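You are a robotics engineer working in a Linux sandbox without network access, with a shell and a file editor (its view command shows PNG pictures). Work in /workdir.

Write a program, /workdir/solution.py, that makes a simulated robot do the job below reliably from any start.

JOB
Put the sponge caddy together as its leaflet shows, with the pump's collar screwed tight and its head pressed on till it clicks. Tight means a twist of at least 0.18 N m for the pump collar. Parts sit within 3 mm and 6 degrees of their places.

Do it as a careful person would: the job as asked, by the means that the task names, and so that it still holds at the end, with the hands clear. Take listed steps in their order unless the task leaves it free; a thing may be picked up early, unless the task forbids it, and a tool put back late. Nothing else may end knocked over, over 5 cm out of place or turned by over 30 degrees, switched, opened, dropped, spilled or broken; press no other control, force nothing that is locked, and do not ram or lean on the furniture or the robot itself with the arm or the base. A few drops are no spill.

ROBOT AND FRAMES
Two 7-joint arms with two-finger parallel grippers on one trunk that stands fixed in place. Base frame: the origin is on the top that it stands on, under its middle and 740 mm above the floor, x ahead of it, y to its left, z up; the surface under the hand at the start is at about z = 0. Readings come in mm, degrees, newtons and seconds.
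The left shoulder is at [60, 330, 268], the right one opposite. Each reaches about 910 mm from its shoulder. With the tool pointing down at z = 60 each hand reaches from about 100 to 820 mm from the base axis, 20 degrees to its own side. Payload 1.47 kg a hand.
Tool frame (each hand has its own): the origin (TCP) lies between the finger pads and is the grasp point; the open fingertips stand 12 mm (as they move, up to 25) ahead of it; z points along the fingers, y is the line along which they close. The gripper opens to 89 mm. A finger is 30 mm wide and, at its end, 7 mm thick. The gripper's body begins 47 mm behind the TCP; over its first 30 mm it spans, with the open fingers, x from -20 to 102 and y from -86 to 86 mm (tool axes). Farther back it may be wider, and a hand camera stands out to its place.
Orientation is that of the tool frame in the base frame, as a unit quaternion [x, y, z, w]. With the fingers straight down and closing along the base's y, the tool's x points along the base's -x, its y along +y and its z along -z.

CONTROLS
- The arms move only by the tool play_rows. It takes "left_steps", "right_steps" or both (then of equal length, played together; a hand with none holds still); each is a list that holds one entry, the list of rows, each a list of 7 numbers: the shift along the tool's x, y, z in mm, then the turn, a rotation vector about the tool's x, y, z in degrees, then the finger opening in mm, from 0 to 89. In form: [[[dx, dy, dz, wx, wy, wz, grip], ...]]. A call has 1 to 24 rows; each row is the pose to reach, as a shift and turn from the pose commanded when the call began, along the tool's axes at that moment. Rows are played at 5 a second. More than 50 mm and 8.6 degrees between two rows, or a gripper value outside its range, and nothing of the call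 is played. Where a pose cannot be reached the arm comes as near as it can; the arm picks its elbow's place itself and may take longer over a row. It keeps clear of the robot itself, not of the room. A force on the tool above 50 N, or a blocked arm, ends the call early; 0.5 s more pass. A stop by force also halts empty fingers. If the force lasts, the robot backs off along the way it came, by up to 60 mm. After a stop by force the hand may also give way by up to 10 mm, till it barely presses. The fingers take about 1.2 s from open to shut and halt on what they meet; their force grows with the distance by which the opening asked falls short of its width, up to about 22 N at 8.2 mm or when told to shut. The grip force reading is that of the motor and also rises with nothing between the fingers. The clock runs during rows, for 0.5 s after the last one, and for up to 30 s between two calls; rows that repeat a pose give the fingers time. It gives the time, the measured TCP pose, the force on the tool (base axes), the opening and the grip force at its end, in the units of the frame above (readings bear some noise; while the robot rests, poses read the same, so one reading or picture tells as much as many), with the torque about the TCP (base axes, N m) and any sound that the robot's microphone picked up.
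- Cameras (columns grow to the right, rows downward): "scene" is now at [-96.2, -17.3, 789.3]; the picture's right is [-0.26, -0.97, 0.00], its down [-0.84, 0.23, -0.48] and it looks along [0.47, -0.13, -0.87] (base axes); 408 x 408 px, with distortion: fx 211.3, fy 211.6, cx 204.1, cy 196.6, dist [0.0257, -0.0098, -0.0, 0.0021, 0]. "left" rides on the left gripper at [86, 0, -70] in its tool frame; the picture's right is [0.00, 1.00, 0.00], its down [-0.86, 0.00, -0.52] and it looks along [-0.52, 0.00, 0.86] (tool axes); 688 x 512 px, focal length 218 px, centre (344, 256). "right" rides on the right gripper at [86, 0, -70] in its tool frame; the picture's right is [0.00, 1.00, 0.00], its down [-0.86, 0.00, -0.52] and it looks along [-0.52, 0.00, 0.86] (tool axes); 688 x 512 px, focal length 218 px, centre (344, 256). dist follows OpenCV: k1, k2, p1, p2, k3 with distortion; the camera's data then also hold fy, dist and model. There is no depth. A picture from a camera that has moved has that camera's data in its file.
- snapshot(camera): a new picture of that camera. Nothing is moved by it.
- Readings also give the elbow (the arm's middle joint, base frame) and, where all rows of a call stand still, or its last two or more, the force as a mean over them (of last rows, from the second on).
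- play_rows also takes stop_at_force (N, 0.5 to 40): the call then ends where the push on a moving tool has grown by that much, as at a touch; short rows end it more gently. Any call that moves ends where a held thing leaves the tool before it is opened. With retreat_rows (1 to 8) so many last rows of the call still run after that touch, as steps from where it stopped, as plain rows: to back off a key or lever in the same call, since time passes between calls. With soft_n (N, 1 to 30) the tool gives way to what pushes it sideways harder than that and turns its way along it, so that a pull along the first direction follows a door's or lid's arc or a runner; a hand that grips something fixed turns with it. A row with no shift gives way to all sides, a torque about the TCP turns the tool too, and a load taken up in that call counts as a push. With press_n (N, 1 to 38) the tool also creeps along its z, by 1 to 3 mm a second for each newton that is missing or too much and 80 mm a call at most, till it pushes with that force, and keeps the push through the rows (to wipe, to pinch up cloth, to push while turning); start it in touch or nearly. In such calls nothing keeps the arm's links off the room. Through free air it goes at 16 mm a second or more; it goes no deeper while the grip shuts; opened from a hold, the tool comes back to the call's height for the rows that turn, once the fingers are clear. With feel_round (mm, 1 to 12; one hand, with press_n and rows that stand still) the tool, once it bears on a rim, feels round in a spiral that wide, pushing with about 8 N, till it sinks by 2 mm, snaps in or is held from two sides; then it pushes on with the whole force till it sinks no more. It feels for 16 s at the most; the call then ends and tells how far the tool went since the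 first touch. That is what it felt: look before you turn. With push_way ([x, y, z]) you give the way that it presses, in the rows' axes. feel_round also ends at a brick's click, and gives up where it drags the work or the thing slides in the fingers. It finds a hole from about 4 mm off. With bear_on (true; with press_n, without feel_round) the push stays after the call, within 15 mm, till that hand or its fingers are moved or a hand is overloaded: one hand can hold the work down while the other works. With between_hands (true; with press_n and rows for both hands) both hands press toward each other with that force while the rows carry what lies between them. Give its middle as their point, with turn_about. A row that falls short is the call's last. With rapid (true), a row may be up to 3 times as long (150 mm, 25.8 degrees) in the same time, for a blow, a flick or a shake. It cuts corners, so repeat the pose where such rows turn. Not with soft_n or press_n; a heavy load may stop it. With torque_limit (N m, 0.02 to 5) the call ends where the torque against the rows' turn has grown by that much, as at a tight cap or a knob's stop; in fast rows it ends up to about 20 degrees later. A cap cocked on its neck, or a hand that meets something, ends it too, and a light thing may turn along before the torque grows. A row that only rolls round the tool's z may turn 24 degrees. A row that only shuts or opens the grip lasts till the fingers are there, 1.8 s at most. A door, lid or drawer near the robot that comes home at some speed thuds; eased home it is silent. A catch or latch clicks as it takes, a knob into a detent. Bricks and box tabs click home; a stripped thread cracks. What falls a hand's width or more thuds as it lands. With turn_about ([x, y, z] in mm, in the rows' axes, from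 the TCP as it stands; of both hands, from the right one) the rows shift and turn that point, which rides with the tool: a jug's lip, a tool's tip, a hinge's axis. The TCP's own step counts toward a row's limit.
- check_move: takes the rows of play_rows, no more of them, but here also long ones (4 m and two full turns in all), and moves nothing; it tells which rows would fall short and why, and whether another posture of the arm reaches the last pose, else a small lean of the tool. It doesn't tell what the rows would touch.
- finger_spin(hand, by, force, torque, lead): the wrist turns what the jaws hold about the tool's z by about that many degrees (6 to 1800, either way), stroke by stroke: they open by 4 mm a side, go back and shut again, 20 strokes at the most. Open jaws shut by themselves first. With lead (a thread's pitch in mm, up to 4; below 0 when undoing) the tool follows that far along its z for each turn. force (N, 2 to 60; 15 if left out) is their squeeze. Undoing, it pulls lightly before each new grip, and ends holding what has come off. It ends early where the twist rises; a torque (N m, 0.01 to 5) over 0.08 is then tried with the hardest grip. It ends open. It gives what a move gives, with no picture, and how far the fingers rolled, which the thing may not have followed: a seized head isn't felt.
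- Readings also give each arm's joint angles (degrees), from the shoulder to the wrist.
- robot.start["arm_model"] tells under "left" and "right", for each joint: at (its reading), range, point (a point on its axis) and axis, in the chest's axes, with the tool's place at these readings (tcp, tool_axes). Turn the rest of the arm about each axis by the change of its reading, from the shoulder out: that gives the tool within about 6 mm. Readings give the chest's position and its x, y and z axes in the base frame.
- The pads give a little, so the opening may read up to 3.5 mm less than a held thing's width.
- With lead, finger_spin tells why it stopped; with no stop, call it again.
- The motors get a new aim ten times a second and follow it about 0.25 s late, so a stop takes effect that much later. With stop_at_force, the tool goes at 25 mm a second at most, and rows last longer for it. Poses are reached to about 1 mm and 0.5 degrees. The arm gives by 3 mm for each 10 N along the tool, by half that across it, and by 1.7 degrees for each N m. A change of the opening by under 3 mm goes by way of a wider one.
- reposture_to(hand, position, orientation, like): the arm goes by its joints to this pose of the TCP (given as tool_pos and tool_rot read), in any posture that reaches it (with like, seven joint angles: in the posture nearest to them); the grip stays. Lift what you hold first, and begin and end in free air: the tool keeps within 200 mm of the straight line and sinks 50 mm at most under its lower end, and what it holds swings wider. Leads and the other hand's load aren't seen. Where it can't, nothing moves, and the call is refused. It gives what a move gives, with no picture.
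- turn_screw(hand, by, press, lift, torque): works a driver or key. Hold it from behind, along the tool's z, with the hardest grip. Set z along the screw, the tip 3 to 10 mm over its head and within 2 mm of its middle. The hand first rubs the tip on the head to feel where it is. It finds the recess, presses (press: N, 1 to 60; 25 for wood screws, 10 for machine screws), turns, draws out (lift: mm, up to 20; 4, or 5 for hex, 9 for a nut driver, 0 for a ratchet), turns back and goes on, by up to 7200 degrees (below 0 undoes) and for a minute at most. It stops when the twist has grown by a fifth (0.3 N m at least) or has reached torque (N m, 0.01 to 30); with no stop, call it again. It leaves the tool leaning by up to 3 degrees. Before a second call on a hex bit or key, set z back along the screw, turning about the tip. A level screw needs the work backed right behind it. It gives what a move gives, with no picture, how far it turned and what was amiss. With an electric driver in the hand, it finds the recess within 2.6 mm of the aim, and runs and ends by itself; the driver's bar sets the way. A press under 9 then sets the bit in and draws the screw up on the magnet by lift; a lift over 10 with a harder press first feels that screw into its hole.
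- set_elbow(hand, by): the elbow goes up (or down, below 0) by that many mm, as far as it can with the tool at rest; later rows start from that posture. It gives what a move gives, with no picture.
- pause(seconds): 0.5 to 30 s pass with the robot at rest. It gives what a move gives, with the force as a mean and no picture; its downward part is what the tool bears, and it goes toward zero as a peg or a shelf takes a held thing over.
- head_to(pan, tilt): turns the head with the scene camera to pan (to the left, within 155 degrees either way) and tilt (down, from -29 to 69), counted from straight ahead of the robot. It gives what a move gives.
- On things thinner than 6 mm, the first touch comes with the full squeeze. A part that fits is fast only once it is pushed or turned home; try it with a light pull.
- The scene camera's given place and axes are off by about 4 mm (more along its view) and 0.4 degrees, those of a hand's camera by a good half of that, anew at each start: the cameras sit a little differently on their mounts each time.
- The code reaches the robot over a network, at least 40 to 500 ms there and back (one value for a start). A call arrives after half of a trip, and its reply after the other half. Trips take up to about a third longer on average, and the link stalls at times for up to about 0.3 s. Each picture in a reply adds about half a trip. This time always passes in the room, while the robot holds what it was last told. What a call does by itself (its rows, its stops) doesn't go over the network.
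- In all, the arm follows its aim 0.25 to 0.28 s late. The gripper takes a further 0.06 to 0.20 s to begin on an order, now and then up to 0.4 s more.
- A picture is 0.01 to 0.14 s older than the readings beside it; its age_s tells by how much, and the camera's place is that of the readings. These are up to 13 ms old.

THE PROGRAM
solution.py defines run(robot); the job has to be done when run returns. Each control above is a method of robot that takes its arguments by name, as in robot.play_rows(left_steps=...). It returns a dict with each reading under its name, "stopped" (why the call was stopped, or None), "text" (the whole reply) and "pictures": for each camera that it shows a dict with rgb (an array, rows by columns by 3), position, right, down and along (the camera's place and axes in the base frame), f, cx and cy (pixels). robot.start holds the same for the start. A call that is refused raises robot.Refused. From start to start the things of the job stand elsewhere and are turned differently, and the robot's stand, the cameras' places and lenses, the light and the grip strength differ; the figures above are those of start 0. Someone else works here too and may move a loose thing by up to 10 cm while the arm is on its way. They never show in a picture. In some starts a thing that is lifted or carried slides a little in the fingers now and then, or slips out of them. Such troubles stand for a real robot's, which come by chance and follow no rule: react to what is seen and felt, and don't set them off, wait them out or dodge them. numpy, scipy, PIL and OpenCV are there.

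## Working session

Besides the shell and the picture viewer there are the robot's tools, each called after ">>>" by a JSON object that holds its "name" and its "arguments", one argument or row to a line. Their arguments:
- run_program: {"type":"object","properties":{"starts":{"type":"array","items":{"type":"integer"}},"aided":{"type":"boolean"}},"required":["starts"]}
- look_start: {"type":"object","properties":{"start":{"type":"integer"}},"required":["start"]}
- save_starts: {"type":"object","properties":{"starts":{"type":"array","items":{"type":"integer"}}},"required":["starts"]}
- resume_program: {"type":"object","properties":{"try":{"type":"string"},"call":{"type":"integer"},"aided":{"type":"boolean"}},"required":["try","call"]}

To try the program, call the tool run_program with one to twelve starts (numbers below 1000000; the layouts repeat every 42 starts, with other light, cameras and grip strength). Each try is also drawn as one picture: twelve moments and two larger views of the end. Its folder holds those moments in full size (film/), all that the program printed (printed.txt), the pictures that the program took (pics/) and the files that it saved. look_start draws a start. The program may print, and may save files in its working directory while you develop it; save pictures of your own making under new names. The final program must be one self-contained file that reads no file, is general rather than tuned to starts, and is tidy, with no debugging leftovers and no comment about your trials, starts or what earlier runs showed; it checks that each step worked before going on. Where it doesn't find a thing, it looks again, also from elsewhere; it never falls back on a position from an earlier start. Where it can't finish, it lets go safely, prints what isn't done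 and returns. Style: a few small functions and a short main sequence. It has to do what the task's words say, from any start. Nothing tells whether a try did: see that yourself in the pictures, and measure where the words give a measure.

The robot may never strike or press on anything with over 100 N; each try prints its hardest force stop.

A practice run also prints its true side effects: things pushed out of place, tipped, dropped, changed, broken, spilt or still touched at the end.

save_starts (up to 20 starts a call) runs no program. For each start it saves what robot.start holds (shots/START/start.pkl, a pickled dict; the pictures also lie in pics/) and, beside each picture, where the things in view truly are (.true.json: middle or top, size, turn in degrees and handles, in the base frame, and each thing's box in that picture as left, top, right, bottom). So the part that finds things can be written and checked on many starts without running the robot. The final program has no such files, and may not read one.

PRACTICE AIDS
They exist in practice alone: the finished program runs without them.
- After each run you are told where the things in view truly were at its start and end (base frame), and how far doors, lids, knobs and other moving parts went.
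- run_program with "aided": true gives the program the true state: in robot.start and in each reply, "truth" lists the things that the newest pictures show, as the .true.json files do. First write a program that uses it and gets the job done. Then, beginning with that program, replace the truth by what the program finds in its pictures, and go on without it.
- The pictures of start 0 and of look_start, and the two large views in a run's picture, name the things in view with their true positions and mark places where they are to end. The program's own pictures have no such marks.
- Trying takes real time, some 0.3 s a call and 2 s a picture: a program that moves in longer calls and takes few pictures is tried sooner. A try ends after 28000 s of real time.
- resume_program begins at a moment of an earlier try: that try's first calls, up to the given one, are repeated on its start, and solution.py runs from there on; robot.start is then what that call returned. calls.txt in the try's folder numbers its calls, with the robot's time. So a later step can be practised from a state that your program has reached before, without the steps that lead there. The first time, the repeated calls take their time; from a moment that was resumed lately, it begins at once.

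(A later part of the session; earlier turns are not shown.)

```bash
cd /workdir/dev; cat s6_cell.py s8_main.py
```

```text
# ---------------------------------------------------------------- moving and looking

STATIONS = [(-20, 250, 90), (-20, 130, -90), (-20, -60, 90), (-20, -170, -90)]  # x, y and yaw over the mat
MAT_EDGE = lattice(200 + span(15, 1.5), span(110, 2), [0])  # just behind the mat, where the leaflet can stand


def make_things():
    """All things on the table, those that are easiest to tell first."""
    return {thing.name: thing for thing in [
        Thing("flask", FLASK, [Pinch((0, 0, 72), Y, 52, (12,)), spare((0, 0, 25), Y, 52, 9), spare((0, 0, 105), Y, 27, 6)]),
        Thing("pot", POT, [Pinch((0, 0, 38), Y, 52, (9, 4)), spare((0, 0, 24), Y, 52, 12, 4, cost=1),
                           spare((0, 24.4, 40), Y, 9, 5, cost=3)]),
        Thing("rail block", RAIL_BLOCK),
        Thing("rail", RAIL, [Pinch((0, 0, 135), Y, 14, (12, 6, 3), about=X, lean=30),
                             *[Pinch((x, 0, 135), Y, 14, (6, 3), 2, False, X) for x in (-28, 28)]]),
        Thing("pump stand", PUMP_STAND),
        Thing("pump", PUMP, [Pinch((0, 0, 104), Y, 16, (9, 5, 1)), Pinch((0, 0, 109), Y, 16, (9, 6), 0.7),
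                             spare((0, 0, 70), Y, 16, 4), spare((0, 0, 127), Y, 8, 4), spare((0, 0, 40), Y, 5, 3)]),
        Thing("base", BASE, [*[Pinch((0, y, 42), Y, 14.5, (15, 9)) for y in (-43.25, 43.25)],
                             *[Pinch((x, 0, 42), X, 5.8, (6,), 1) for x in (-46.1, 46.1)]]),
        Thing("divider", DIVIDER, [Pinch((0, 0, 40), X, 4, (12, 5)), Pinch((0, 0, 41), Y, 80, (), 2),
                                   spare((0, 0, 10), X, 4, 5), *[spare((0, y, 25), Z, 50) for y in (-30, 0, 30)]]),
        Thing("divider block", DIVIDER_BLOCK),
        Thing("tray", TRAY),
        Thing("leaflet", LEAFLET),
        Thing("brush", BRUSH, [Pinch((0, 0, 67), Y, 31, (18, 12, 4)), spare((0, 0, 31), Y, 41, 6)]),
        Thing("pan", PAN, [Pinch((0, -49.5, 10), X, 14, (8, 3, 0.8)), spare((0, 55, 8), Y, 3, 3),
                           *[spare((x, y, 8), X, 3, 3) for x in (-37, 37) for y in (-10, 30)],
                           *[spare((0, y, 7), X, 76, 4, cost=3) for y in (0, 40)]]),
        Thing("grid", GRID, [Pinch((0, 0, 22), X, 10, (15, 7)), Pinch((0, 0, 22), Y, 22, (15, 7), 0.5),
                             *[spare((x, 0, 2), Y, 70, 10, 0) for x in (-30, 0, 30)],
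                             *[spare((x, y, 2), Z, 4, 5) for x, y in ((-30, 0), (30, 0), (0, -25), (0, 25))]]),
        Thing("collar", COLLAR, [Pinch((0, 0, 10), Y, 34, (8, 2, -4)), spare((0, 0, 9.5), Z, 19, 8)]),
        Thing("head", HEAD, [Pinch((0, 0, 17), Y, 26.4, (15, 8, 2)), spare((32, 0, 17), Y, 7, 2, cost=3),
                             *[spare((14.3, 4.9 * y, 17), (0.968, -0.252 * y, 0), 53, 2) for y in (-1, 1)],
                             spare((0, 0, 10.5), Z, 21, 8)])]}


HOLDERS = {"rail": ("rail block", 4), "pump": ("pump stand", 10), "divider": ("divider block", 5)}  # and how high


def whole_arm(arm, posture):
    """Balls that cover the arm and its hand."""
    balls, tool = arm.chain.balls(posture)
    return np.vstack([balls, apply(tool, [(0, 45, -70), (0, -45, -70), (70, 0, -75), (0, 0, -10)])])


class Cell:
    """The robot at its table."""

    def __init__(self, robot):
        self.arms = self.left, self.right = [Arm(robot, name) for name in ("left", "right")]
        self.things, self.setbacks = make_things(), 0
        self.scene, self.parking = None, {}

    def other(self, arm):
        return self.right if arm is self.left else self.left

    def get_bearings(self):
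        """Finds the work mat, which tells where the walls are."""
        views = [arm.picture() for arm in self.arms]
        for _ in range(3):
            if (mat := find_mat(views)) is not None:
                self.scene = Scene(self.arms, list(self.things.values()), mat)
                self.parking = {arm: self.parking_posture(arm) for arm in self.arms}
                return
            for arm in self.arms:
                arm.glide(arm.tool @ pose((0, 0, -25), rot=spin(Y, -12)))
                views.append(arm.picture())
        raise Failed("the work mat was not found")

    def parking_posture(self, arm):
        """A posture high up and as far to the arm's own side as the walls allow."""
        yaws = -arm.chain.sense * np.arange(50, -31, -10)
        tools = pose(arm.chain.shoulder + spin(UP, yaws) @ (290, 0, 270), rot=downward(yaws))
        ways = Planner(Terrain(self.scene), {arm: np.full((1, 3), 9e3)}).free_ways(arm, tools[:, None], 89)
        if not ways:
            raise Failed(f"there is no room to park the {arm.name} arm")
        return min(ways, key=lambda way: way.choice + 5 * way.cost).postures[0]

    def terrain(self, without=()):
        """The table's heights; after setbacks, the hand and the arm may go closer to things."""
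        return Terrain(self.scene, without, (10, 6, 4, 2)[min(self.setbacks, 3)])

    def planner(self, without=(), movable=()):
        idle = {self.other(arm): whole_arm(arm, self.parking[arm]) for arm in self.arms}
        return Planner(self.terrain(without), idle, bits(movable), 0.3 * self.setbacks)

    def park(self, arm):
        if not arm.parked:
            self.travel(arm, self.parking[arm], alone=False)
            arm.parked = True

    def travel(self, arm, goal, alone=True):
        """Takes the arm up, across and down to a posture, after parking the other one."""
        other = self.other(arm)
        if alone:
            self.park(other)
        if not arm.load and arm.opening < arm.width - 3:
            arm.grip(arm.width + PLAY)
        cargo = apply(inv(arm.tool) @ arm.load.pose, arm.load.shape.hull) if arm.load else NOWHERE
        route = Planner(self.terrain(), {arm: whole_arm(other, other.posture)}).route(arm, goal, cargo)
        rise = (arm.chain.forward(route[0])[2] - arm.chain.forward(arm.posture)[2])[2, 3]
        if rise > 1:
            arm.move(shifted(arm.tool, rise * UP), step=15 if arm.load else 30, hold=0)
        for posture in route[1:]:
            arm.swing(posture)
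        arm.move(arm.chain.forward(goal)[2])

    def views_from(self, place, yaws, arms=None):
        """Two pictures side by side, with the hand above a place and its camera toward one of the yaws."""
        shifts = np.array(sorted(lattice(span(90, 30), span(90, 30), [0, 60]), key=norm))[:, None]
        lines = pose(place + shifts, rot=downward(yaws)).reshape(-1, 1, 4, 4) @ pose([(0, -40, 0), (0, 40, 0)])
        planner = self.planner()
        ways = [way for arm in arms or self.arms if not arm.load for way in planner.free_ways(arm, lines, 89)]
        for way in sorted(ways, key=lambda way: way.cost + norm(shifts[way.choice // len(yaws), 0]) / 60
                          + 0.7 * way.arm.parked)[:20:4]:
            try:
                self.travel(way.arm, way.postures[0])
                way.arm.grip(89)
                first = way.arm.picture()
                way.arm.move(way.tools[1])
                return [first, way.arm.picture()]
            except Failed as trouble:
                print(trouble)
        return []

    def views_of(self, point, height):
        return self.views_from(np.append(point[:2], height), np.arange(0, 360, 30))

    def views_round(self, point):
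        return [view for yaw in (0, 120, 240) for view in self.views_from(np.append(point[:2], 220), yaw + span(40, 20))]

    def survey(self, turn=0):
        """Pictures of the whole work area."""
        mat = self.scene.mat
        return [view for x, y, yaw in STATIONS
                for view in self.views_from(apply(mat, (x, y, 305))[0], np.array([yaw_of(mat) + yaw + turn]))]

    def take_stock(self):
        """Finds every thing, and then measures the cameras' errors on them."""
        views = []
        for turn in (0, 180, 90):
            views += self.survey(turn)
            for thing in self.things.values():
                if thing.pose is None:
                    self.discover(thing, views)
            absent = [thing.name for thing in self.things.values() if thing.pinches and thing.pose is None]
            if not absent:
                break
        else:
            raise Failed(f"not found: {', '.join(absent)}")
        for arm in (self.right, self.left):
            reach = (self.things["base"].middle - arm.chain.shoulder) * (1, 1, 0)
            place = arm.chain.shoulder * (1, 1, 0) + unit(reach) * np.clip(norm(reach), 300, 520) + 190 * UP
            for yaw in np.degrees(np.arctan2(reach[1], reach[0])) + np.array([-120, 0, 120]):
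                views += self.views_from(place, yaw + span(20, 20), [arm])
        self.scene.calibrate(views)

    def discover(self, thing, views):
        """Looks for a thing in its holder or standing on the table."""
        for part, (holder, height) in HOLDERS.items():
            part, holder = self.things[part], self.things[holder]
            if thing is part and holder.pose is not None:
                part.pose = shifted(holder.pose, height * UP)
            elif thing is holder and part.pose is not None:
                holder.pose = shifted(part.pose, -height * UP)
            elif thing is part:
                return self.scene.search(part, views, pose(height * UP))
        if thing.shape is LEAFLET:
            frames = self.scene.mat @ pose(MAT_EDGE, -90) @ LEAFLET.rests[1]
            thing.pose = frames[rate(LEAFLET, frames, list(self.scene.looks(thing, views)), 2)[0].argmax()]
        elif thing.pose is None:
            self.scene.search(thing, views, np.eye(4))

    def find(self, thing):
        """Looks for a thing that is not where it was, however it lies: round about there, then everywhere."""
        views, rests, hints, unsure = [], thing.shape.rests, [], []
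        if thing.seat and thing.seat.parent:
            hints = shifted(thing.seat.nearest(thing), np.linspace(0, thing.seat.shifts()[-1], 5))
        if thing.name in HOLDERS:
            holder, height = self.things[HOLDERS[thing.name][0]], HOLDERS[thing.name][1]
            rests, unsure = [pose(height * UP), *rests[1:]], [holder]
        for turn in (None, 0, None, 180):
            views = views[-8:] + (self.views_round(thing.middle) if turn is None else self.survey(turn))
            if self.scene.recover(thing, views, rests, hints, unsure) > (0.48 if len(views) < 8 else SEEN):
                thing.lost = False
                if unsure and thing.upright and thing.pose[2, 3] < height + 2:
                    holder.pose = shifted(thing.pose, -height * UP)
                return
        raise Failed(f"the {thing.name} was not found")

    def look_at_caddy(self, views, part):
        """Measures the base, and the part if it is one that stands in it."""
        base = self.things["base"]
        if not self.scene.track(base, views, (1, 1, 1, 1, 1, 0.5) * FLAT):
            raise Missing(base, "is no longer where it was")
        if part is not base:
            self.scene.track(part, views, 0.7 * FLAT, near=True)

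    def measure(self, thing, views):
        """Tracks a thing that no hand holds; tells whether it is there."""
        if thing.fitted:
            self.look_at_caddy(views, thing)
            return True
        lowest = apply(thing.pose, thing.shape.hull)[:, 2].min()
        spread = 1.5 * FLAT if lowest < 1.5 else RAISED
        return self.scene.track(thing, views, spread, pose(thing.middle * (1, 1, 0) + lowest * UP))


# ---------------------------------------------------------------- the job

LEAFLET_STEPS = {  # for each part: what it goes into, its place there, the shifts to line it up at, and the push (N)
    "pan": ("base", (0, -22.3, 9), [(0, -89, 48), (0, -89, 1.4)], 4),
    "grid": ("base", (0, 0, 26), [32 * UP], 4),
    "divider": ("base", (22, 0, 30), [28 * UP], 4),
    "flask": ("base", (-81.5, 0, 8), [30 * UP], 4),
    "pump": ("flask", (0, 0, 22), [95 * UP, 36 * UP], 4),
    "collar": ("pump", (0, 0, 83), [54 * UP, 30 * UP], 4),
    "head": ("collar", (0, 0, 42.7), [16 * UP], 22),
    "pot": ("base", (81.5, 0, 8), [30 * UP], 4),
    "brush": ("pot", (0, 0, 4.3), [48 * UP], 4),
    "rail": ("base", (0, 40.6, 8), [32 * UP], 4)}
STEADYING = [Grip(pose((0, 0, 68), rot=downward(0, -tilt)) @ pose((0, 0, -12)), 56, abs(tilt - 55) / 10, True)
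             for tilt in (55, 65, 48)]  # on the flask, from its side, with the camera under the hand
SITE = np.vstack([lattice(span(120, 20), span(56, 14), [3]), lattice(span(48, 16), np.arange(-185, -60, 15), [3])])
SCREWING = Grip(pose((0, 0, 129), rot=downward(0)), 34, 0, True)  # on the collar, from the flask's foot
STROKE = 36  # how far the hand rolls to either side
TIGHT = 0.25  # N m
SCREWED_DOWN = (0, 0, 77)  # the tight collar's place on the pump


class Assembler(Fitter):
    """Follows the leaflet."""
    site = None

    def seat(self, name):
        parent, place, entries, push = LEAFLET_STEPS[name]
        return Seat(self.things[parent], [pose(place)], entries, push)

    def seat_cost(self, thing, seat):
        """How awkward the step is that sets the thing in its seat."""
        if thing.name in HOLDERS and not self.transfer(thing, seat):
            return np.inf
        screwing = self.screwing_ways(self.things["flask"].pose)[0] - 3 if thing.shape is COLLAR else 0
        return max(screwing, min([np.inf] + [cost for cost, *_ in self.fitting_grips(thing, seat)]))

    def reach_cost(self, thing, _):
        """How awkward it is to get at a part that still lies where it was."""
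        if thing.moves or thing.name in HOLDERS:
            return 0
        planner, frames = self.planner([thing], self.loose(thing)), thing.shape.twins(thing.pose)
        costs = (grip.cost + way.cost - IN_THE_WAY * way.blockers.bit_count() for grip in thing.grips
                 for arm in self.arms for way in planner.grip_ways(arm, grip, frames, [40 * UP]))
        return next((cost for cost in costs if cost < 5), np.inf)

    def rehearse(self, site, judge):
        """Goes through the steps in thought with the base at this pose; gives the worst one's cost and part."""
        kept, costs = {thing: dict(vars(thing)) for thing in self.things.values()}, {}
        self.things["base"].pose = site
        for name in LEAFLET_STEPS:
            thing, seat = self.things[name], self.seat(name)
            costs[thing] = judge(thing, seat)
            seat.receive(thing)
            if costs[thing] == np.inf:
                break
        for thing, state in kept.items():
            vars(thing).update(state)
        print("site", site[:2, 3].round(), yaw_of(site).round(), np.round(list(costs.values()), 1))  # dbg
        return max(costs.values()), max(costs, key=costs.get)

    def sites(self):
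        """Other poses for the base with room for its drawer: within both arms' reach, free and near ones first."""
        base = self.things["base"]
        sites = (self.scene.mat @ pose(lattice(span(120, 20), span(240, 20), [0])[:, None], np.arange(0, 360, 20))).reshape(-1, 4, 4)
        marks = Terrain(self.scene, [base]).meets(apply(sites, SITE), 10, 0)
        sites, marks = (values[marks & ~bits(self.loose()) == 0] for values in (sites, marks))
        reaches = norm(apply(sites, [(-81, 0, 0), (0, -230, 0), (81, 0, 0)])[:, None, :, :2]
                       - np.array([arm.chain.shoulder[None, :2] for arm in self.arms]))
        beyond = np.abs(reaches - reaches.clip(270, 640))
        costs = (beyond[..., 0].sum(1) + beyond[..., 1:].min(1).sum(1)) / 40 + [int(mark).bit_count() for mark in marks]
        costs += norm((sites - base.pose)[:, :3, 3]) / 400 + np.abs(yaw_of(inv(base.pose) @ sites)) / 200
        for _ in range(min(len(sites), 24)):
            best = sites[costs.argmin()]
            yield best
            costs += 9 * (norm(apply(sites, (100, 0, 0)) - apply(best, (100, 0, 0)))[:, 0] < 60)

    def choose_site(self):
        """Where the base is to stand: where it is, unless the job cannot be done well there."""
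        base = self.things["base"]
        best, cost = base.pose, self.rehearse(base.pose, self.seat_cost)[0] - 1
        for site in self.sites() if cost > 2 else ():
            if self.transfer(base, on_table(site[None])) and (new_cost := self.rehearse(site, self.seat_cost)[0]) < cost:
                best, cost = site, new_cost
            if cost < 2:
                break
        return best

    def prepare(self):
        """Sets aside what the caddy would put out of reach and moves the base if need be; tells whether all is ready."""
        base = self.things["base"]
        self.site = self.choose_site() if self.site is None else self.site
        if not any(arm.load for arm in self.arms):
            cost, thing = self.rehearse(self.site, self.reach_cost)
            if cost == np.inf and self.setbacks < 4:
                self.set_aside(thing, apply(self.site, SITE * (1.3, 1.3, 1)))
                return False
            if sum(apart(base.pose, self.site)) < 12:
                return True
        self.advance(base, on_table(self.site[None]))
        return False

    def screwing_ways(self, flask):
        """The best pair of ways: one hand to steady the flask at this pose, the other to turn the collar."""
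        planner, pairs = self.planner([self.things[name] for name in ("flask", "pump", "collar")], self.loose()), []
        holds = [(way.cost + grip.cost, way) for grip in STEADYING for arm in self.arms
                 for way in planner.grip_ways(arm, grip, FLASK.twins(flask), [0 * UP])]
        for cost, hold in sorted(holds, key=lambda entry: entry[0]):
            if pairs and cost > min(pairs, key=lambda entry: entry[0])[0] - 0.5:
                break
            arm = self.other(hold.arm)
            facing = np.degrees(np.arctan2(*hold.tools[0, 1::-1, 2]))
            tools = pose(flask[:3, 3], facing + np.array([0, -15, 15])) @ SCREWING.tool
            lines = tools[:, None] @ pose([(0, 0, -back) for back in (0, 35, BACK_OFF, 0, 0)], STROKE * np.array([0, 0, 0, 1, -1]))
            planner.idle[arm] = whole_arm(hold.arm, hold.postures[0])
            turns = planner.ways(arm, lines, merged(planner.terrain.meets_hand(lines, SCREWING.opening)))
            pairs += [(cost + turn.cost + 0.3 * turn.choice, hold, turn) for turn in turns]
        return min(pairs, key=lambda entry: entry[0], default=(np.inf, None, None))

    @staticmethod
    def screw(arm):
        """Turns the collar stroke by stroke until it stops at once, and bears the twist; tells whether it did.

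        The grip is light, so that it slips before the thread can strip, and grows only after the thread's length."""
        middle = arm.tool
        for stroke in range(18):
            arm.move(middle @ pose(yaw=-STROKE))
            idle = arm.torque[2]
            arm.grip(SCREWING.width - 5 - max(0, stroke - 11))
            if not arm.glide(middle @ pose((0, 0, 1.5), STROKE), torque_limit=TIGHT):
                arm.glide(arm.tool @ pose(yaw=4), hold=3)
            tight = abs(arm.torque[2] - idle) > TIGHT and yaw_of(inv(middle) @ arm.tool) < 0
            print("  stroke", round(arm.torque[2] - idle, 2), (inv(middle) @ arm.tool)[:3, 3].round(1), round(yaw_of(inv(middle) @ arm.tool)), arm.force, arm.width, arm.heard)  # dbg
            middle = shifted(middle, arm.force * (0.1, 0.1, 0))
            arm.grip(SCREWING.opening)
            if tight:
                break
        arm.move(middle)
        return tight

    def tighten(self):
        """Screws the collar down while the other hand keeps the flask from turning; tells whether it is tight."""
        flask, collar = self.things["flask"], self.things["collar"]
        _, hold, turn = self.screwing_ways(flask.pose)
        if not hold:
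            raise Failed("the two hands do not both get to the flask")
        print("screw", hold.arm.name, hold.postures[0].round(), turn.postures[0].round(), hold.blockers)  # dbg
        if not self.make_room([hold, turn]) or not self.reach_for(flask, hold, STEADYING[0].opening):
            return False
        try:
            hold.arm.grip(0)
            turn.tools = shifted(turn.tools, (collar.pose - turn.tools[0])[:3, 3] * (1, 1, 0))
            if not self.reach_for(collar, turn, SCREWING.opening, alone=False):
                return False
            tight = self.screw(turn.arm)
            self.withdraw(turn.arm, SCREWING.opening)
            self.park(turn.arm)
        finally:
            self.withdraw(hold.arm, STEADYING[0].opening)
        self.inspect(collar, Seat(self.things["pump"], [pose(SCREWED_DOWN)], [UP]), [hold.arm.picture()], 1.5)
        return tight

    def steps(self):
        """The leaflet's steps in their order, each with the action that is repeated until it is done."""
        for name in LEAFLET_STEPS:
            yield f"fit the {name}", partial(self.advance, self.things[name], self.seat(name))
            if name == "collar":
                yield "tighten the collar", self.tighten


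def run(robot):
    cell = Assembler(robot)
    steps = dict(cell.steps())
    try:
        cell.get_bearings()
        cell.take_stock()
        cell.persist(cell.prepare)
        for name in list(steps):
            print("=====", name)  # dbg
            cell.persist(steps[name])
            del steps[name]
        print("The caddy is put together.")
    except Exception as trouble:
        print(f"Stopped: {trouble}. Not done: {', '.join(steps)}.")
        import traceback; traceback.print_exc()  # dbg
    cell.stand_clear()
```

```bash
cd /workdir/dev; cat s7_job.py
```

```text
# ---------------------------------------------------------------- handling the parts

IN_HAND = np.array([1, 0.3, 0.8, 0.3, 1.2, 0.4])  # how a thing can shift in the fingers, along and about the tool's axes
SEATED = np.array([0.7, 0.9, 1, 0.8, 0.8, 0.6])  # and in its seat, about its foot
NEARLY = 6  # a thing that stops so near to its seat is let go, and then looked at
ABOVE = 20 * UP  # from where the hand first looks at a seat's entry
SPARE_AREA = Box((-300, 175), (-320, 335), (-1, 1))  # on the mat: where parts may be set aside


@dataclass
class Seat:
    """Where a thing goes: poses in the frame of its parent, or of the table, and the shifts from which it enters."""
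    parent: Thing
    places: np.ndarray
    entries: list
    push: float = 4

    @property
    def clicks(self):
        return self.push > 10

    @property
    def origin(self):
        return self.parent.pose if self.parent else np.eye(4)

    def frames(self, shape):
        return np.vstack([shape.twins(self.origin @ place) for place in self.places])

    def nearest(self, thing):
        frames = [thing.shape.twin(self.origin @ place, thing.pose) for place in self.places]
        return min(frames, key=lambda frame: sum(apart(frame, thing.pose)))

    def shifts(self):
        return np.array(self.entries) @ self.origin[:3, :3].T

    def receive(self, thing):
        """Counts the thing as fitted here. A round one is then taken to face the same way as the base."""
        thing.pose, thing.fitted = self.origin @ self.places[0], True
        self.parent.contents += (thing,)


def on_table(places):
    return Seat(None, places, [8 * UP], 3)


@dataclass
class Transfer:
    grip: Grip
    take: Way
    leave: Way
    seat: Seat

    @property
    def cost(self):
        return self.grip.cost + self.take.cost + self.leave.cost + 0.3 * self.take.arm.parked

    @property
    def awkwardness(self):
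        """The cost, not counting what has to be cleared away from the seat."""
        return self.cost - IN_THE_WAY * self.leave.blockers.bit_count()


def held_grip(arm):
    """The grip on the held thing: as it was planned, unless the thing has shifted in the fingers."""
    tool = inv(arm.load.pose) @ arm.tool
    return arm.hold if max(apart(tool, arm.hold.tool)) < 3.5 else replace(arm.hold, tool=tool)


class Fitter(Cell):
    """Picks parts up and puts them in their seats."""

    def loose(self, but=None):
        """The parts that may be set aside."""
        return [thing for thing in self.scene.known([but])
                if thing.pinches and not thing.fitted and thing.name not in (*HOLDERS, "base")]

    def leave_ways(self, planner, arm, grip, thing, seat):
        """Ways to set the thing in the seat with this grip.

        It costs more to see little of the seat's owner, or to leave a thing turned otherwise than the base."""
        frames, shifts = seat.frames(thing.shape), seat.shifts()[::-1]
        cargo = apply(shifted(frames[:, None], [0 * UP, shifts[0] / 2, *shifts]), thing.shape.hull)
        own = bits(self.things["base"].family() + [seat.parent]) if seat.parent else 0
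        blockers = merged(planner.terrain.meets(cargo, 2, -1)) & ~own
        ways = planner.grip_ways(arm, grip, frames, [*shifts, shifts[-1] + ABOVE], blockers)
        for way in ways:
            if seat.parent:
                seen = arm.camera.takes_in(way.tools[-1], apply(seat.origin, seat.parent.shape.hull))
                way.cost += 20 * max(0, 0.3 - seen)
            elif thing.shape.period == 360 and len(frames) > 1:
                way.cost += abs(yaw_of(inv(self.things["base"].pose) @ way.tools[0] @ inv(grip.tool))) / 120
        return sorted(ways, key=lambda way: way.cost)

    def transfer(self, thing, seat):
        """The best way to take the thing to the seat in one grip, if there is any."""
        planner, best = self.planner(thing.family(), self.loose(thing)), None
        for grip in thing.grips:
            if best and best.cost < grip.cost + 1.2:
                break
            grip = replace(grip, play=PLAY / 2) if self.setbacks > 3 else grip
            for arm in self.arms if grip.firm or not seat.parent else ():
                takes = planner.grip_ways(arm, grip, thing.shape.twins(thing.pose), [40 * UP], fold=True)
                leaves = takes and self.leave_ways(planner, arm, grip, thing, seat)
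                plan = leaves and Transfer(grip, takes[0], leaves[0], seat)
                best = plan if plan and (not best or plan.cost < best.cost) else best
        return best

    def free_spots(self, thing, avoid, without, count):
        """Roomy spots on the table, within reach and away from the points to avoid, once the things without are gone."""
        taken = (self.scene.heights(self.scene.known(without)).ravel() > 0) | ~SPARE_AREA.holds(self.scene.on_mat)
        taken[cells_of(avoid)] = True
        room = CELL * cv2.distanceTransform(np.uint8(~taken).reshape(CELLS), cv2.DIST_L2, 5).ravel()
        room -= norm(thing.shape.size[:2] if thing.shape.period else thing.shape.size[:1]) / 2
        reaches = np.array([norm((FLOOR - arm.chain.shoulder)[:, :2]) for arm in self.arms])
        merit = np.minimum(room, 50) - 0.2 * np.sum(np.abs(reaches - reaches.clip(280, 600)), 0)
        merit -= 0.02 * norm(FLOOR - thing.middle) + 9e3 * (room < 8)
        for _ in range(count):
            yield FLOOR[merit.argmax()]
            merit[norm(FLOOR - FLOOR[merit.argmax()]) < 60] -= 100

    def free_seats(self, thing, avoid):
        """Places away from the points to avoid, for each way in which the thing can stay there."""
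        spots = [*self.free_spots(thing, avoid, [thing], 5), *self.free_spots(thing, avoid, [thing, *self.loose()], 3)]
        if thing.name in HOLDERS:
            holder, height = self.things[HOLDERS[thing.name][0]], HOLDERS[thing.name][1]
            yield Seat(holder, [pose(height * UP)], [(holder.shape.high[2] - height + 4) * UP])
        upright, *fallen = thing.shape.rests
        for rest in [upright] * (thing.name not in HOLDERS) + thing.shape.leanings * (not thing.upright) + fallen:
            yaws = np.arange(0, thing.shape.period or 1 if rest[2, 2] > 0.99 else 360, 30)
            centred = shifted(rest, -apply(rest, thing.shape.middle)[0] * (1, 1, 0))
            yield on_table((pose(np.array(spots)[:, None], yaws) @ centred).reshape(-1, 4, 4))

    def fitting_grips(self, thing, seat):
        """The best few arms and grips to set the thing in its seat with, each after its cost."""
        planner, found = self.planner(thing.family(), self.loose(thing)), []
        for grip, arm in product(thing.grips, self.arms):
            if grip.firm and grip.cost < min([9] + [cost for cost, *_ in found]) + 0.6:
                found += [(grip.cost + way.cost - IN_THE_WAY * way.blockers.bit_count(), arm, grip)
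                          for way in self.leave_ways(planner, arm, grip, thing, seat)[:1]]
        return sorted(found, key=lambda entry: entry[0])[:8]

    def relay(self, thing, goal):
        """A free seat from which the thing is easily taken on to the goal, and the best way to get it there."""
        planner, onward = self.planner(thing.family(), self.loose(thing)), self.fitting_grips(thing, goal)
        for seat in self.free_seats(thing, NOWHERE):
            frames, costs = seat.frames(thing.shape), np.full(len(seat.places), np.inf)
            for cost, arm, grip in onward:
                for way in planner.grip_ways(arm, grip, frames, [40 * UP]):
                    np.minimum.at(costs, way.choice * len(costs) // len(frames), cost + way.cost)
            plans = {}
            for slack in (0.8, 2, 3.5, 6) if np.isfinite(costs.min()) else ():
                if slack + 1.5 < min(plans, default=np.inf):
                    plan = self.transfer(thing, replace(seat, places=np.array(seat.places)[costs < costs.min() + slack]))
                    plans.update({plan.cost + slack: plan} if plan else {})
            if plans:
                return plans[min(plans)]
        return None

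    def advance(self, thing, seat):
        """Takes the thing to its seat, or does one thing that has to come first; tells whether it is there."""
        holder = next((arm for arm in self.arms if arm.load), None)
        if holder and self.setbacks % 3 != 2:
            self.put(holder, holder.load.seat)
        elif holder:
            self.set_down(holder)
        elif plan := self.best_plan(thing, seat):
            self.carry_out(thing, plan)
        else:
            self.set_aside(thing, thing.middle[None])
            raise Failed(f"the {thing.name} could not be taken to its seat from where it lay")
        return thing.fitted

    def best_plan(self, thing, seat):
        """The way straight to the seat, unless the thing is better set down in the open first and gripped anew."""
        plan = self.transfer(thing, seat)
        if plan and (plan.awkwardness < 3.5 or thing.moves > 1 or thing.name in HOLDERS or thing.shape is BASE):
            return plan
        relay = self.relay(thing, seat)
        return relay if relay and (not plan or relay.awkwardness < plan.awkwardness - 1) else plan

    def set_aside(self, thing, avoid, depth=0):
        print("set aside", thing.name)  # dbg
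        for seat in self.free_seats(thing, avoid):
            if plan := self.transfer(thing, seat):
                return self.carry_out(thing, plan, depth)
        raise Failed(f"no hand can get hold of the {thing.name}")

    def carry_out(self, thing, plan, depth=0):
        print("plan", thing.name, "" if plan.seat.parent else "table", plan.take.arm.name, f"grip {plan.grip.cost:.1f} cost {plan.cost:.1f}", *[(round(np.degrees(np.arccos(-w.tools[0][2, 2].clip(-1, 1)))), w.postures[0].round().astype(int).tolist(), w.blockers) for w in (plan.take, plan.leave)])  # dbg
        cargo = apply(plan.leave.tools[[0, 3]] @ inv(plan.grip.tool), thing.shape.hull).reshape(-1, 3)
        if self.make_room([plan.take, plan.leave], cargo, depth) and self.take(thing, plan.take, plan.grip):
            self.put(plan.take.arm, plan.seat)

    def make_room(self, ways, cargo=NOWHERE, depth=0):
        """Tells whether the ways are free; if not, sets one thing aside that is in them."""
        blockers = [thing for thing in self.loose() if any(way.blockers & thing.bit for way in ways)]
        if blockers and depth > 2:
            raise Failed(f"the {blockers[0].name} is in the way")
        if blockers:
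            points = np.vstack([cargo, *[apply(way.tools, np.vstack(hand_points(70))).reshape(-1, 3) for way in ways]])
            self.set_aside(blockers[0], points[points[:, 2] < 130], depth + 1)
        return not blockers

    def reach_for(self, thing, way, opening, alone=True):
        """Looks at the thing from just behind the grip and brings the fingers round it; false if it has moved."""
        arm, expected = way.arm, thing.pose
        arm.grip(min(opening, arm.opening))
        self.travel(arm, way.postures[2], alone)
        arm.grip(opening)
        if not self.measure(thing, [arm.picture()]):
            raise Missing(thing, "is no longer where it was")
        distance, angle = apart(expected, thing.pose)
        if distance > 4 or angle > 5:
            return False
        goal, behind = thing.pose @ inv(expected) @ way.tools[[0, 2]]
        arm.move(behind, goal @ pose((0, 0, -0.5 * BACK_OFF)), hold=0)
        arm.glide(goal, step=5, stop_at_force=5)
        if apart(arm.tool, goal)[0] > 3:
            arm.move(behind)
            raise Failed(f"the fingers met something at the {thing.name}")
        return True

    def take(self, thing, way, grip):
        """Grips the thing, which squares it up between the fingers, and draws it out of any seat."""
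        arm = way.arm
        if not self.reach_for(thing, way, grip.opening):
            return False
        arm.grip(0)
        print("gripped", thing.name, arm.width, arm.force)  # dbg
        if not max(grip.width - 4, 1) < arm.width < grip.width + 3:
            self.withdraw(arm, grip.opening)
            raise Failed(f"the fingers did not get hold of the {thing.name}")
        thing.pose = thing.shape.twin(thing.pose, arm.tool @ inv(grip.tool))
        askew = inv(arm.tool) @ thing.pose @ grip.tool
        thing.place(arm.tool @ pose(askew[:3, 3] * (1, 0, 1), rot=rotation(rotvec(askew[:3, :3]) * Y)) @ inv(grip.tool))
        arm.load, arm.hold = thing, grip
        if thing.seat and thing.seat.parent:
            self.back_out(arm, thing.seat)
        return True

    @staticmethod
    def back_out(arm, seat):
        """Draws the held thing out of its seat the way it went in."""
        thing, shifts = arm.load, seat.shifts()
        off = (thing.pose - seat.nearest(thing))[:3, 3]
        along = unit(shifts[-1]) * (off @ unit(shifts[-1]))
        if norm(off - along) < 12:
            arm.move(*shifted(arm.tool, [*shifts[::-1], shifts[0] + ABOVE] - along), step=10)

    @staticmethod
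    def withdraw(arm, opening):
        arm.load = None
        arm.grip(opening)
        arm.move(arm.tool @ pose((0, 0, -BACK_OFF)), step=15)

    def line_up(self, arm, seat):
        """Looks at the held thing and its seat; gives the pose of the tool that has the thing in the seat."""
        thing, views = arm.load, [arm.picture()]
        if seat.parent in self.things["base"].family():
            self.look_at_caddy(views, seat.parent)
        elif seat.parent:
            self.measure(seat.parent, views)
        if not self.scene.track(thing, views, IN_HAND, arm.tool):
            print(f"the {thing.name} is hard to see in the fingers")
        return seat.nearest(thing) @ inv(thing.pose) @ arm.tool

    def insert(self, arm, seat, feel):
        """Brings the held thing from above its entry home, feeling round for the way in; tells whether it got there."""
        shifts, home = seat.shifts(), self.line_up(arm, seat)
        for last, shift in zip([shifts[0] + ABOVE, *shifts], shifts):
            if not arm.glide(shifted(home, last), shifted(home, shift), step=5, stop_at_force=5):
                print("stopped before entry", (arm.tool - home)[:3, 3].round(1), arm.force)  # dbg
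                return False
            home = self.line_up(arm, seat)
        outward = unit(shifts[-1])
        arm.glide(shifted(home, shifts[-1]))
        arm.heard = ""
        for reach in (feel, feel + 1.5, 0):
            arm.glide(shifted(home, -outward * (3 + 0.45 * seat.push)), step=4, stop_at_force=seat.push)
            if not seat.clicks and (arm.tool - home)[:3, 3] @ outward > NEARLY:
                home = self.line_up(arm, seat)
            left = (arm.tool - home)[:3, 3] @ outward
            print("insert", arm.load.name, (arm.tool - home)[:3, 3].round(1), arm.force, bool(arm.stopped), arm.heard)  # dbg
            if ("snap" in arm.heard if seat.clicks else left < (NEARLY if reach == feel else 2 * NEARLY)):
                return True
            if not reach or not seat.parent:
                return False
            arm.play(arm.aim[None], press_n=seat.push + 1, feel_round=reach, push_way=(-outward @ arm.aim[:3, :3]).tolist())
            print("felt", (arm.tool - home)[:3, 3].round(1), arm.force, arm.heard, str(arm.stopped)[:12])  # dbg
            home = shifted(arm.tool, -outward * ((arm.tool - home)[:3, 3] @ outward))

    def put(self, arm, seat):
        """Sets the held thing in the seat, lets go and looks at it."""
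        thing, grip = arm.load, held_grip(arm)
        thing.seat = seat
        ways = self.leave_ways(self.planner(), arm, grip, thing, seat)
        if not ways:
            raise Failed(f"the {thing.name} cannot be set there with this grip")
        self.travel(arm, ways[0].postures[-1])
        for feel in (2, 3, 5):
            if self.insert(arm, seat, feel):
                break
            self.back_out(arm, seat)
        else:
            raise Failed(f"the {thing.name} does not go in")
        arm.ease()
        self.withdraw(arm, grip.opening)
        thing.place(seat.nearest(thing))
        thing.moves += 1
        if seat.parent in self.things["base"].family():
            if not seat.clicks:
                self.inspect(thing, seat, [arm.picture()])
            if seat.clicks: self.look_at_caddy([arm.picture()], thing)  # dbg
            seat.receive(thing)
        elif not self.measure(thing, [arm.picture()]):
            raise Missing(thing, "did not stay where it was set down")

    def inspect(self, thing, seat, views, proud=2.5):
        """Makes sure that the thing is in its seat and stands no more than so proud; in doubt, more views are taken."""
        for doubt in (False, True):
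            views = views + (self.views_of(thing.middle, thing.middle[2] + 140) if doubt else [])
            self.look_at_caddy(views, seat.parent)
            thing.place(seat.nearest(thing))
            seated = thing.pose
            seen = self.scene.track(thing, views, SEATED, seated)
            depth = (thing.pose - seated)[:3, 3] @ unit(seat.shifts()[-1])
            if seen and np.all(np.less((depth, *apart(seated, thing.pose)), (proud, 5, 5.5))):
                return thing.place(seated)
        raise Failed(f"the {thing.name} does not sit right") if seen else Missing(thing, "is not seen in its seat")

    def set_down(self, arm):
        """Gets rid of what the hand holds, on the first free seat that it reaches."""
        for seat in self.free_seats(arm.load, NOWHERE):
            if self.leave_ways(self.planner(), arm, held_grip(arm), arm.load, seat):
                return self.put(arm, seat)
        raise Failed(f"there is no place to set the {arm.load.name} down")

    def stand_clear(self):
        """Sets down whatever is held, if need be straight below, and parks both arms."""
        for arm in sorted(self.parking, key=lambda arm: (arm.load is None, arm.parked)):
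            for action in (self.set_down, self.lower, self.park):
                try:
                    if arm.load or action == self.park:
                        action(arm)
                except Failed as trouble:
                    print(trouble)

    def lower(self, arm):
        arm.glide(shifted(arm.tool, -arm.tool[2, 3] * UP), step=5, stop_at_force=3)
        self.withdraw(arm, held_grip(arm).opening)

    def persist(self, action):
        """Repeats an action until it tells that it is done, looking for what has gone missing in between."""
        self.setbacks = 0
        for _ in range(30):
            try:
                for thing in self.things.values():
                    if thing.lost:
                        self.find(thing)
                if action():
                    return
            except Failed as trouble:
                self.setbacks += 1
                if self.setbacks > 7:
                    raise
                print(f"{trouble}; trying again")
        raise Failed("the work does not get on")
```

```bash
cd /workdir/dev; cat t31.py; echo ------; cat t32.py; echo -----; cat offall.sh; echo ----; cat rec.py; echo ----; cat mk.sh final.sh rs.sh; cat res.py
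```

```text
"""offline: part lies somewhere in some rest after a drop; can it be fitted?  args: seed count [part] [-v]"""
import sys
from off import *
import off
def trial(s,name,ri,rng,verbose=False):
    off._S[0]=s;f=F2(s);f.s=s;f.held={};buf=io.StringIO();t=time.time();res='ok'
    cell=Assembler(f)
    with contextlib.redirect_stdout(buf):
        cell.get_bearings();cell.take_stock()
        site=pickle.load(open(f'/tmp/site{s}.pkl','rb')) if os.path.exists(f'/tmp/site{s}.pkl') else None
        if site is None:
            cell.persist(cell.prepare);cell.persist(partial(cell.advance,cell.things['pan'],cell.seat('pan')))
            site={n:t_.pose for n,t_ in cell.things.items()};pickle.dump(site,open(f'/tmp/site{s}.pkl','wb'))
            return trial(s,name,ri,rng,verbose)
        for n,p in site.items(): cell.things[n].pose=p
        for n in LEAFLET_STEPS:
            if n==name: break
            cell.seat(n).receive(cell.things[n])
        th=cell.things[name];a,b=th.middle,cell.things['base'].middle
        if name=='pan': a=apply(layout(s)['pan'],PAN.middle)[0]
        tops=widened(cell.scene.heights(cell.scene.known([th])),2).ravel()
        for _ in range(2000):
            p=(a+rng.uniform()*(b-a)+rng.normal(size=3)*45)*(1,1,0);rest=th.shape.rests[ri]
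            fr=pose(p,rng.uniform(0,360))@shifted(rest,-apply(rest,th.shape.middle)[0]*(1,1,0))
            if not tops[cells_of(apply(fr,th.shape.hull))].any(): break
        th.pose=fr;th.seat=cell.seat(name)
        for arm in cell.arms: cell.park(arm)
    buf=io.StringIO()
    try:
        with contextlib.redirect_stdout(buf):
            cell.persist(partial(cell.advance,th,cell.seat(name)))
    except Failed as e: res='FAILED '+str(e)
    except Exception: res='CRASH '+' | '.join(l.strip() for l in traceback.format_exc().split('\n') if l.startswith('  File') or 'Error' in l)[-260:]
    L=buf.getvalue().split('\n')
    if verbose: print('\n'.join(l for l in L if l.strip() and not l.startswith(('    settle','gripped','insert'))))
    ev=[l.split()[1]+('T' if ' table ' in l else '')+':'+l.split('cost ')[1].split()[0] if l.startswith('plan') else '!'+l[:-14][-22:] for l in L if l.startswith('plan') or 'trying again' in l]
    gap=CELL*cv2.distanceTransform(np.uint8(tops==0).reshape(CELLS),cv2.DIST_L2,5).ravel()[cells_of(apply(fr,th.shape.hull))].min()
    print(name,ri,f'L{s}',res,f'{time.time()-t:.0f}s',apply(fr,th.shape.middle)[0,:2].round(),f'gap {gap:.0f}',' '.join(ev[:9]),flush=True)
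if __name__=='__main__':
    v='-v' in sys.argv;A=[a for a in sys.argv[1:] if a!='-v']
    cases=[(n,i) for n in LEAFLET_STEPS for i in range(len(make_things()[n].shape.rests)) if not(i==0 and n in HOLDERS)]
    for seed in map(int,A[0].split(',')):
        for k,(n,i) in enumerate(cases):
            if len(A)>1 and not(n in A[1:] or f'{n}{i}' in A[1:]): continue
            print(seed,end=' ');trial([16,18,19,21,22,23,7,12][(seed+k)%8],n,i,np.random.default_rng(seed*100+k),v)
------
"""which grips clear the table in which rest; best common grip between rests"""
from dv import *
th=make_things()
def free(g,fr):
    T=fr@g.tool
    if T[2,2]>-0.3: return None
    f,r=hand_points(round(g.opening));f,r=apply(T,f)[:,2].min(),apply(T,r)[:,2].min()
    if f<0.4 or r<3 or T[2,3]<=12+50*abs(T[2,1]): return None
    return np.degrees(np.arccos(-T[2,2].clip(-1,1))),f
for n in sys.argv[1:] or LEAFLET_STEPS:
    t=th[n];t0=time.time();print(n,len(t.grips),'grips',round(time.time()-t0,1),'s')
    R=t.shape.rests+t.shape.leanings;F=[[min([x for x in (free(g,fr) for fr in t.shape.twins(r)) if x],default=None) for g in t.grips] for r in R]
    for i in range(len(t.shape.rests)):
        ok=[(round(f[0]),round(g.cost,1),round(f[1],1),g.width) for f,g in zip(F[i],t.grips) if f]
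        print('  rest',i,len(ok),'(tilt,cost,tip z,width)',[min(o for o in ok if o[3]==w) for w in sorted({o[3] for o in ok})])
        if i:
            up=[(np.degrees(np.arccos(-g.tool[2,2].clip(-1,1))),f,g) for f,g in zip(F[i],t.grips) if f and g.firm]
            print('     direct',sorted((round(max(u,f[0])),round(f[0]),round(u),round(g.cost,1)) for u,f,g in up)[:3])
        for j in [*range(i),*range(len(t.shape.rests),len(R))] if i else ():
            L=sorted((round(max(a[0],b[0])),round(a[0]),round(b[0]),round(g.cost,1),round(a[1],1),round(b[1],1),g.width) for a,b,g in zip(F[i],F[j],t.grips) if a and b)
            if L: print('     ->',j,len(L),L[:2])
-----
cd /workdir/dev; L=${@:-$(seq 0 41)}; echo $L | xargs -n 3 -P 2 python3 off.py | sort -n | cut -c1-230
----


# ---- dev recorder
import pickle as _pk
_N=[0];_LOG=[]
_picture=Arm.picture
def _pic(self):
    v=_picture(self);_CALLS[0]+=1;_N[0]+=1;v.number=_N[0]
    _pk.dump(dict(stated=v.stated,opening=v.opening,hand=self.name,focal=v.focal,centre=v.centre,mount=self.camera.mount,shade=self.camera.table_shade,rgb=cv2.imencode('.png',v.rgb)[1]),open(f'v{_N[0]:03d}.pkl','wb'))
    return v
Arm.picture=_pic
def _state(sc): return dict(poses={t.name:(t.pose,t.fitted) for t in sc.things},errors={a.name:a.camera.error.copy() for a in sc.arms},mat=sc.mat,postures={a.name:(a.posture,a.width) for a in sc.arms},loads={a.name:a.load and a.load.name for a in sc.arms})
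def _wrap(name):
    inner=getattr(Scene,name)
    def outer(self,thing,views,*a,**k):
        e=dict(kind=name,thing=thing.name,views=[v.number for v in views],args=a[:2]+([],) if name=='recover' else a,before=_state(self))
        print(f'[{len(_LOG)}]',end='')
        e['result']=inner(self,thing,views,*a,**k);e['after']=_state(self);_LOG.append(e)
        _pk.dump(e,open(f'e{len(_LOG)-1:03d}.pkl','wb'))
        return e['result']
    setattr(Scene,name,outer)
_wrap('track');_wrap('search');_wrap('recover')
_route=Planner.route
def _rt(self,arm,goal,cargo):
    try: return _route(self,arm,goal,cargo)
    except Failed:
        _pk.dump(dict(maps={k:v.astype(np.int32) for k,v in self.terrain.maps.items()},axes=self.terrain.axes,margin=self.terrain.margin,idle=self.idle[arm],hand=arm.name,posture=arm.posture,width=arm.width,goal=goal,cargo=cargo),open('route.pkl','wb'))
        print('route',arm.posture.round(),goal.round());raise
Planner.route=_rt
_run=run
def run(robot):
    import builtins,sys
    lines=[];p=builtins.print
    _run(robot)
    p('\n'*3+'.'*1500)

_persist=Fitter.persist
_C=[0]
def _ps(self,action):
    _C[0]+=1;e=_state(self.scene);e['openings']={a.name:a.opening for a in self.arms}
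    _pk.dump(dict(after=e),open(f'step{_C[0]}.pkl','wb'));_pk.dump(self.left.robot.start,open('start.pkl','wb')) if _C[0]==1 else 0
    print('checkpoint',_C[0],'call',_CALLS[0])
    return _persist(self,action)
Fitter.persist=_ps
_CALLS=[0];_call=Arm.call
def _cl(self,control,**k):
    _CALLS[0]+=1
    try: return _call(self,control,**k)
    except Refused: _CALLS[0]-=1;raise
Arm.call=_cl

_call2=Arm.call
def _cl2(self,control,**k):
    try: return _call2(self,control,**k)
    finally:
        o={a:b for a,b in k.items() if a in('stop_at_force','press_n','feel_round','torque_limit')}
        rows=k.get(self.name+'_steps',[[[]]])[0]
        with open('trace.txt','a') as f:
            print(_CALLS[0],self.name[0],control[:4],o or '',len(rows),np.round(rows[-1],1).tolist(),'->',self.tool[:3,3].round(1).tolist(),'F',self.force.tolist(),'T',self.torque.tolist(),'w',self.width,{a:str(b)[:170] for a,b in self.said.items() if b} or '',file=f)
Arm.call=_cl2
----
cd /workdir/dev; cat s[0-9]_*.py $@ > ../solution.py
cd /workdir/dev; cat s[0-9]_*.py | grep -v '# dbg$' > ${1:-../solution.py}
# rs.sh RUN_startS k [last]
cd /workdir/dev; echo "
def run(robot): _carry_on(robot,'$1',$2,${3:-99})" > p9.py; bash mk.sh rec.py res.py p9.py; grep "checkpoint $2 " ../runs/$1/printed.txt


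# ---- dev resume harness
def _resume(robot, d, k, opening={}):
    import os
    d='/workdir/runs/'+d;s=int(d.split('start')[-1])
    st=_pk.load(open(d+'/start.pkl' if os.path.exists(d+'/start.pkl') else f'/workdir/shots/{s}/start.pkl','rb'))
    class R:
        start=st;Refused=robot.Refused
        def __getattr__(self,n): return getattr(robot,n)
    cell=Assembler(R())
    e=_pk.load(open(f'{d}/e{k:03d}.pkl' if isinstance(k,int) else f'{d}/{k}.pkl','rb'))['after']
    cell.scene=Scene(cell.arms,list(cell.things.values()),e['mat']);cell.parking={arm:cell.parking_posture(arm) for arm in cell.arms}
    r=robot.pause(seconds=0.5)
    for arm in cell.arms:
        arm.note(r);arm.camera.error=e['errors'][arm.name].copy();arm.opening=opening.get(arm.name,e.get('openings',{}).get(arm.name,89.0))
        arm.parked=np.abs(arm.posture-cell.parking[arm]).max()<4
    for n,(p,f) in e['poses'].items():
        t=cell.things[n];t.pose,t.fitted=p,f
        if f and n in LEAFLET_STEPS:
            t.seat=cell.seat(n);t.seat.parent.contents+=(t,)
    return cell


def _carry_on(robot, d, k, last=99, opening={}):
    """resume at checkpoint k (1 = prepare) and go on up to checkpoint last"""
    cell=_resume(robot,d,f'step{k}',opening);_C[0]=k-1
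    try:
        for name,action in ([('prepare',cell.prepare)]+list(cell.steps()))[k-1:last]:
            print('=====',name);cell.persist(action)
    except Exception:
        import traceback;traceback.print_exc()
    cell.stand_clear();print('\n'*3+'.'*1500)
```

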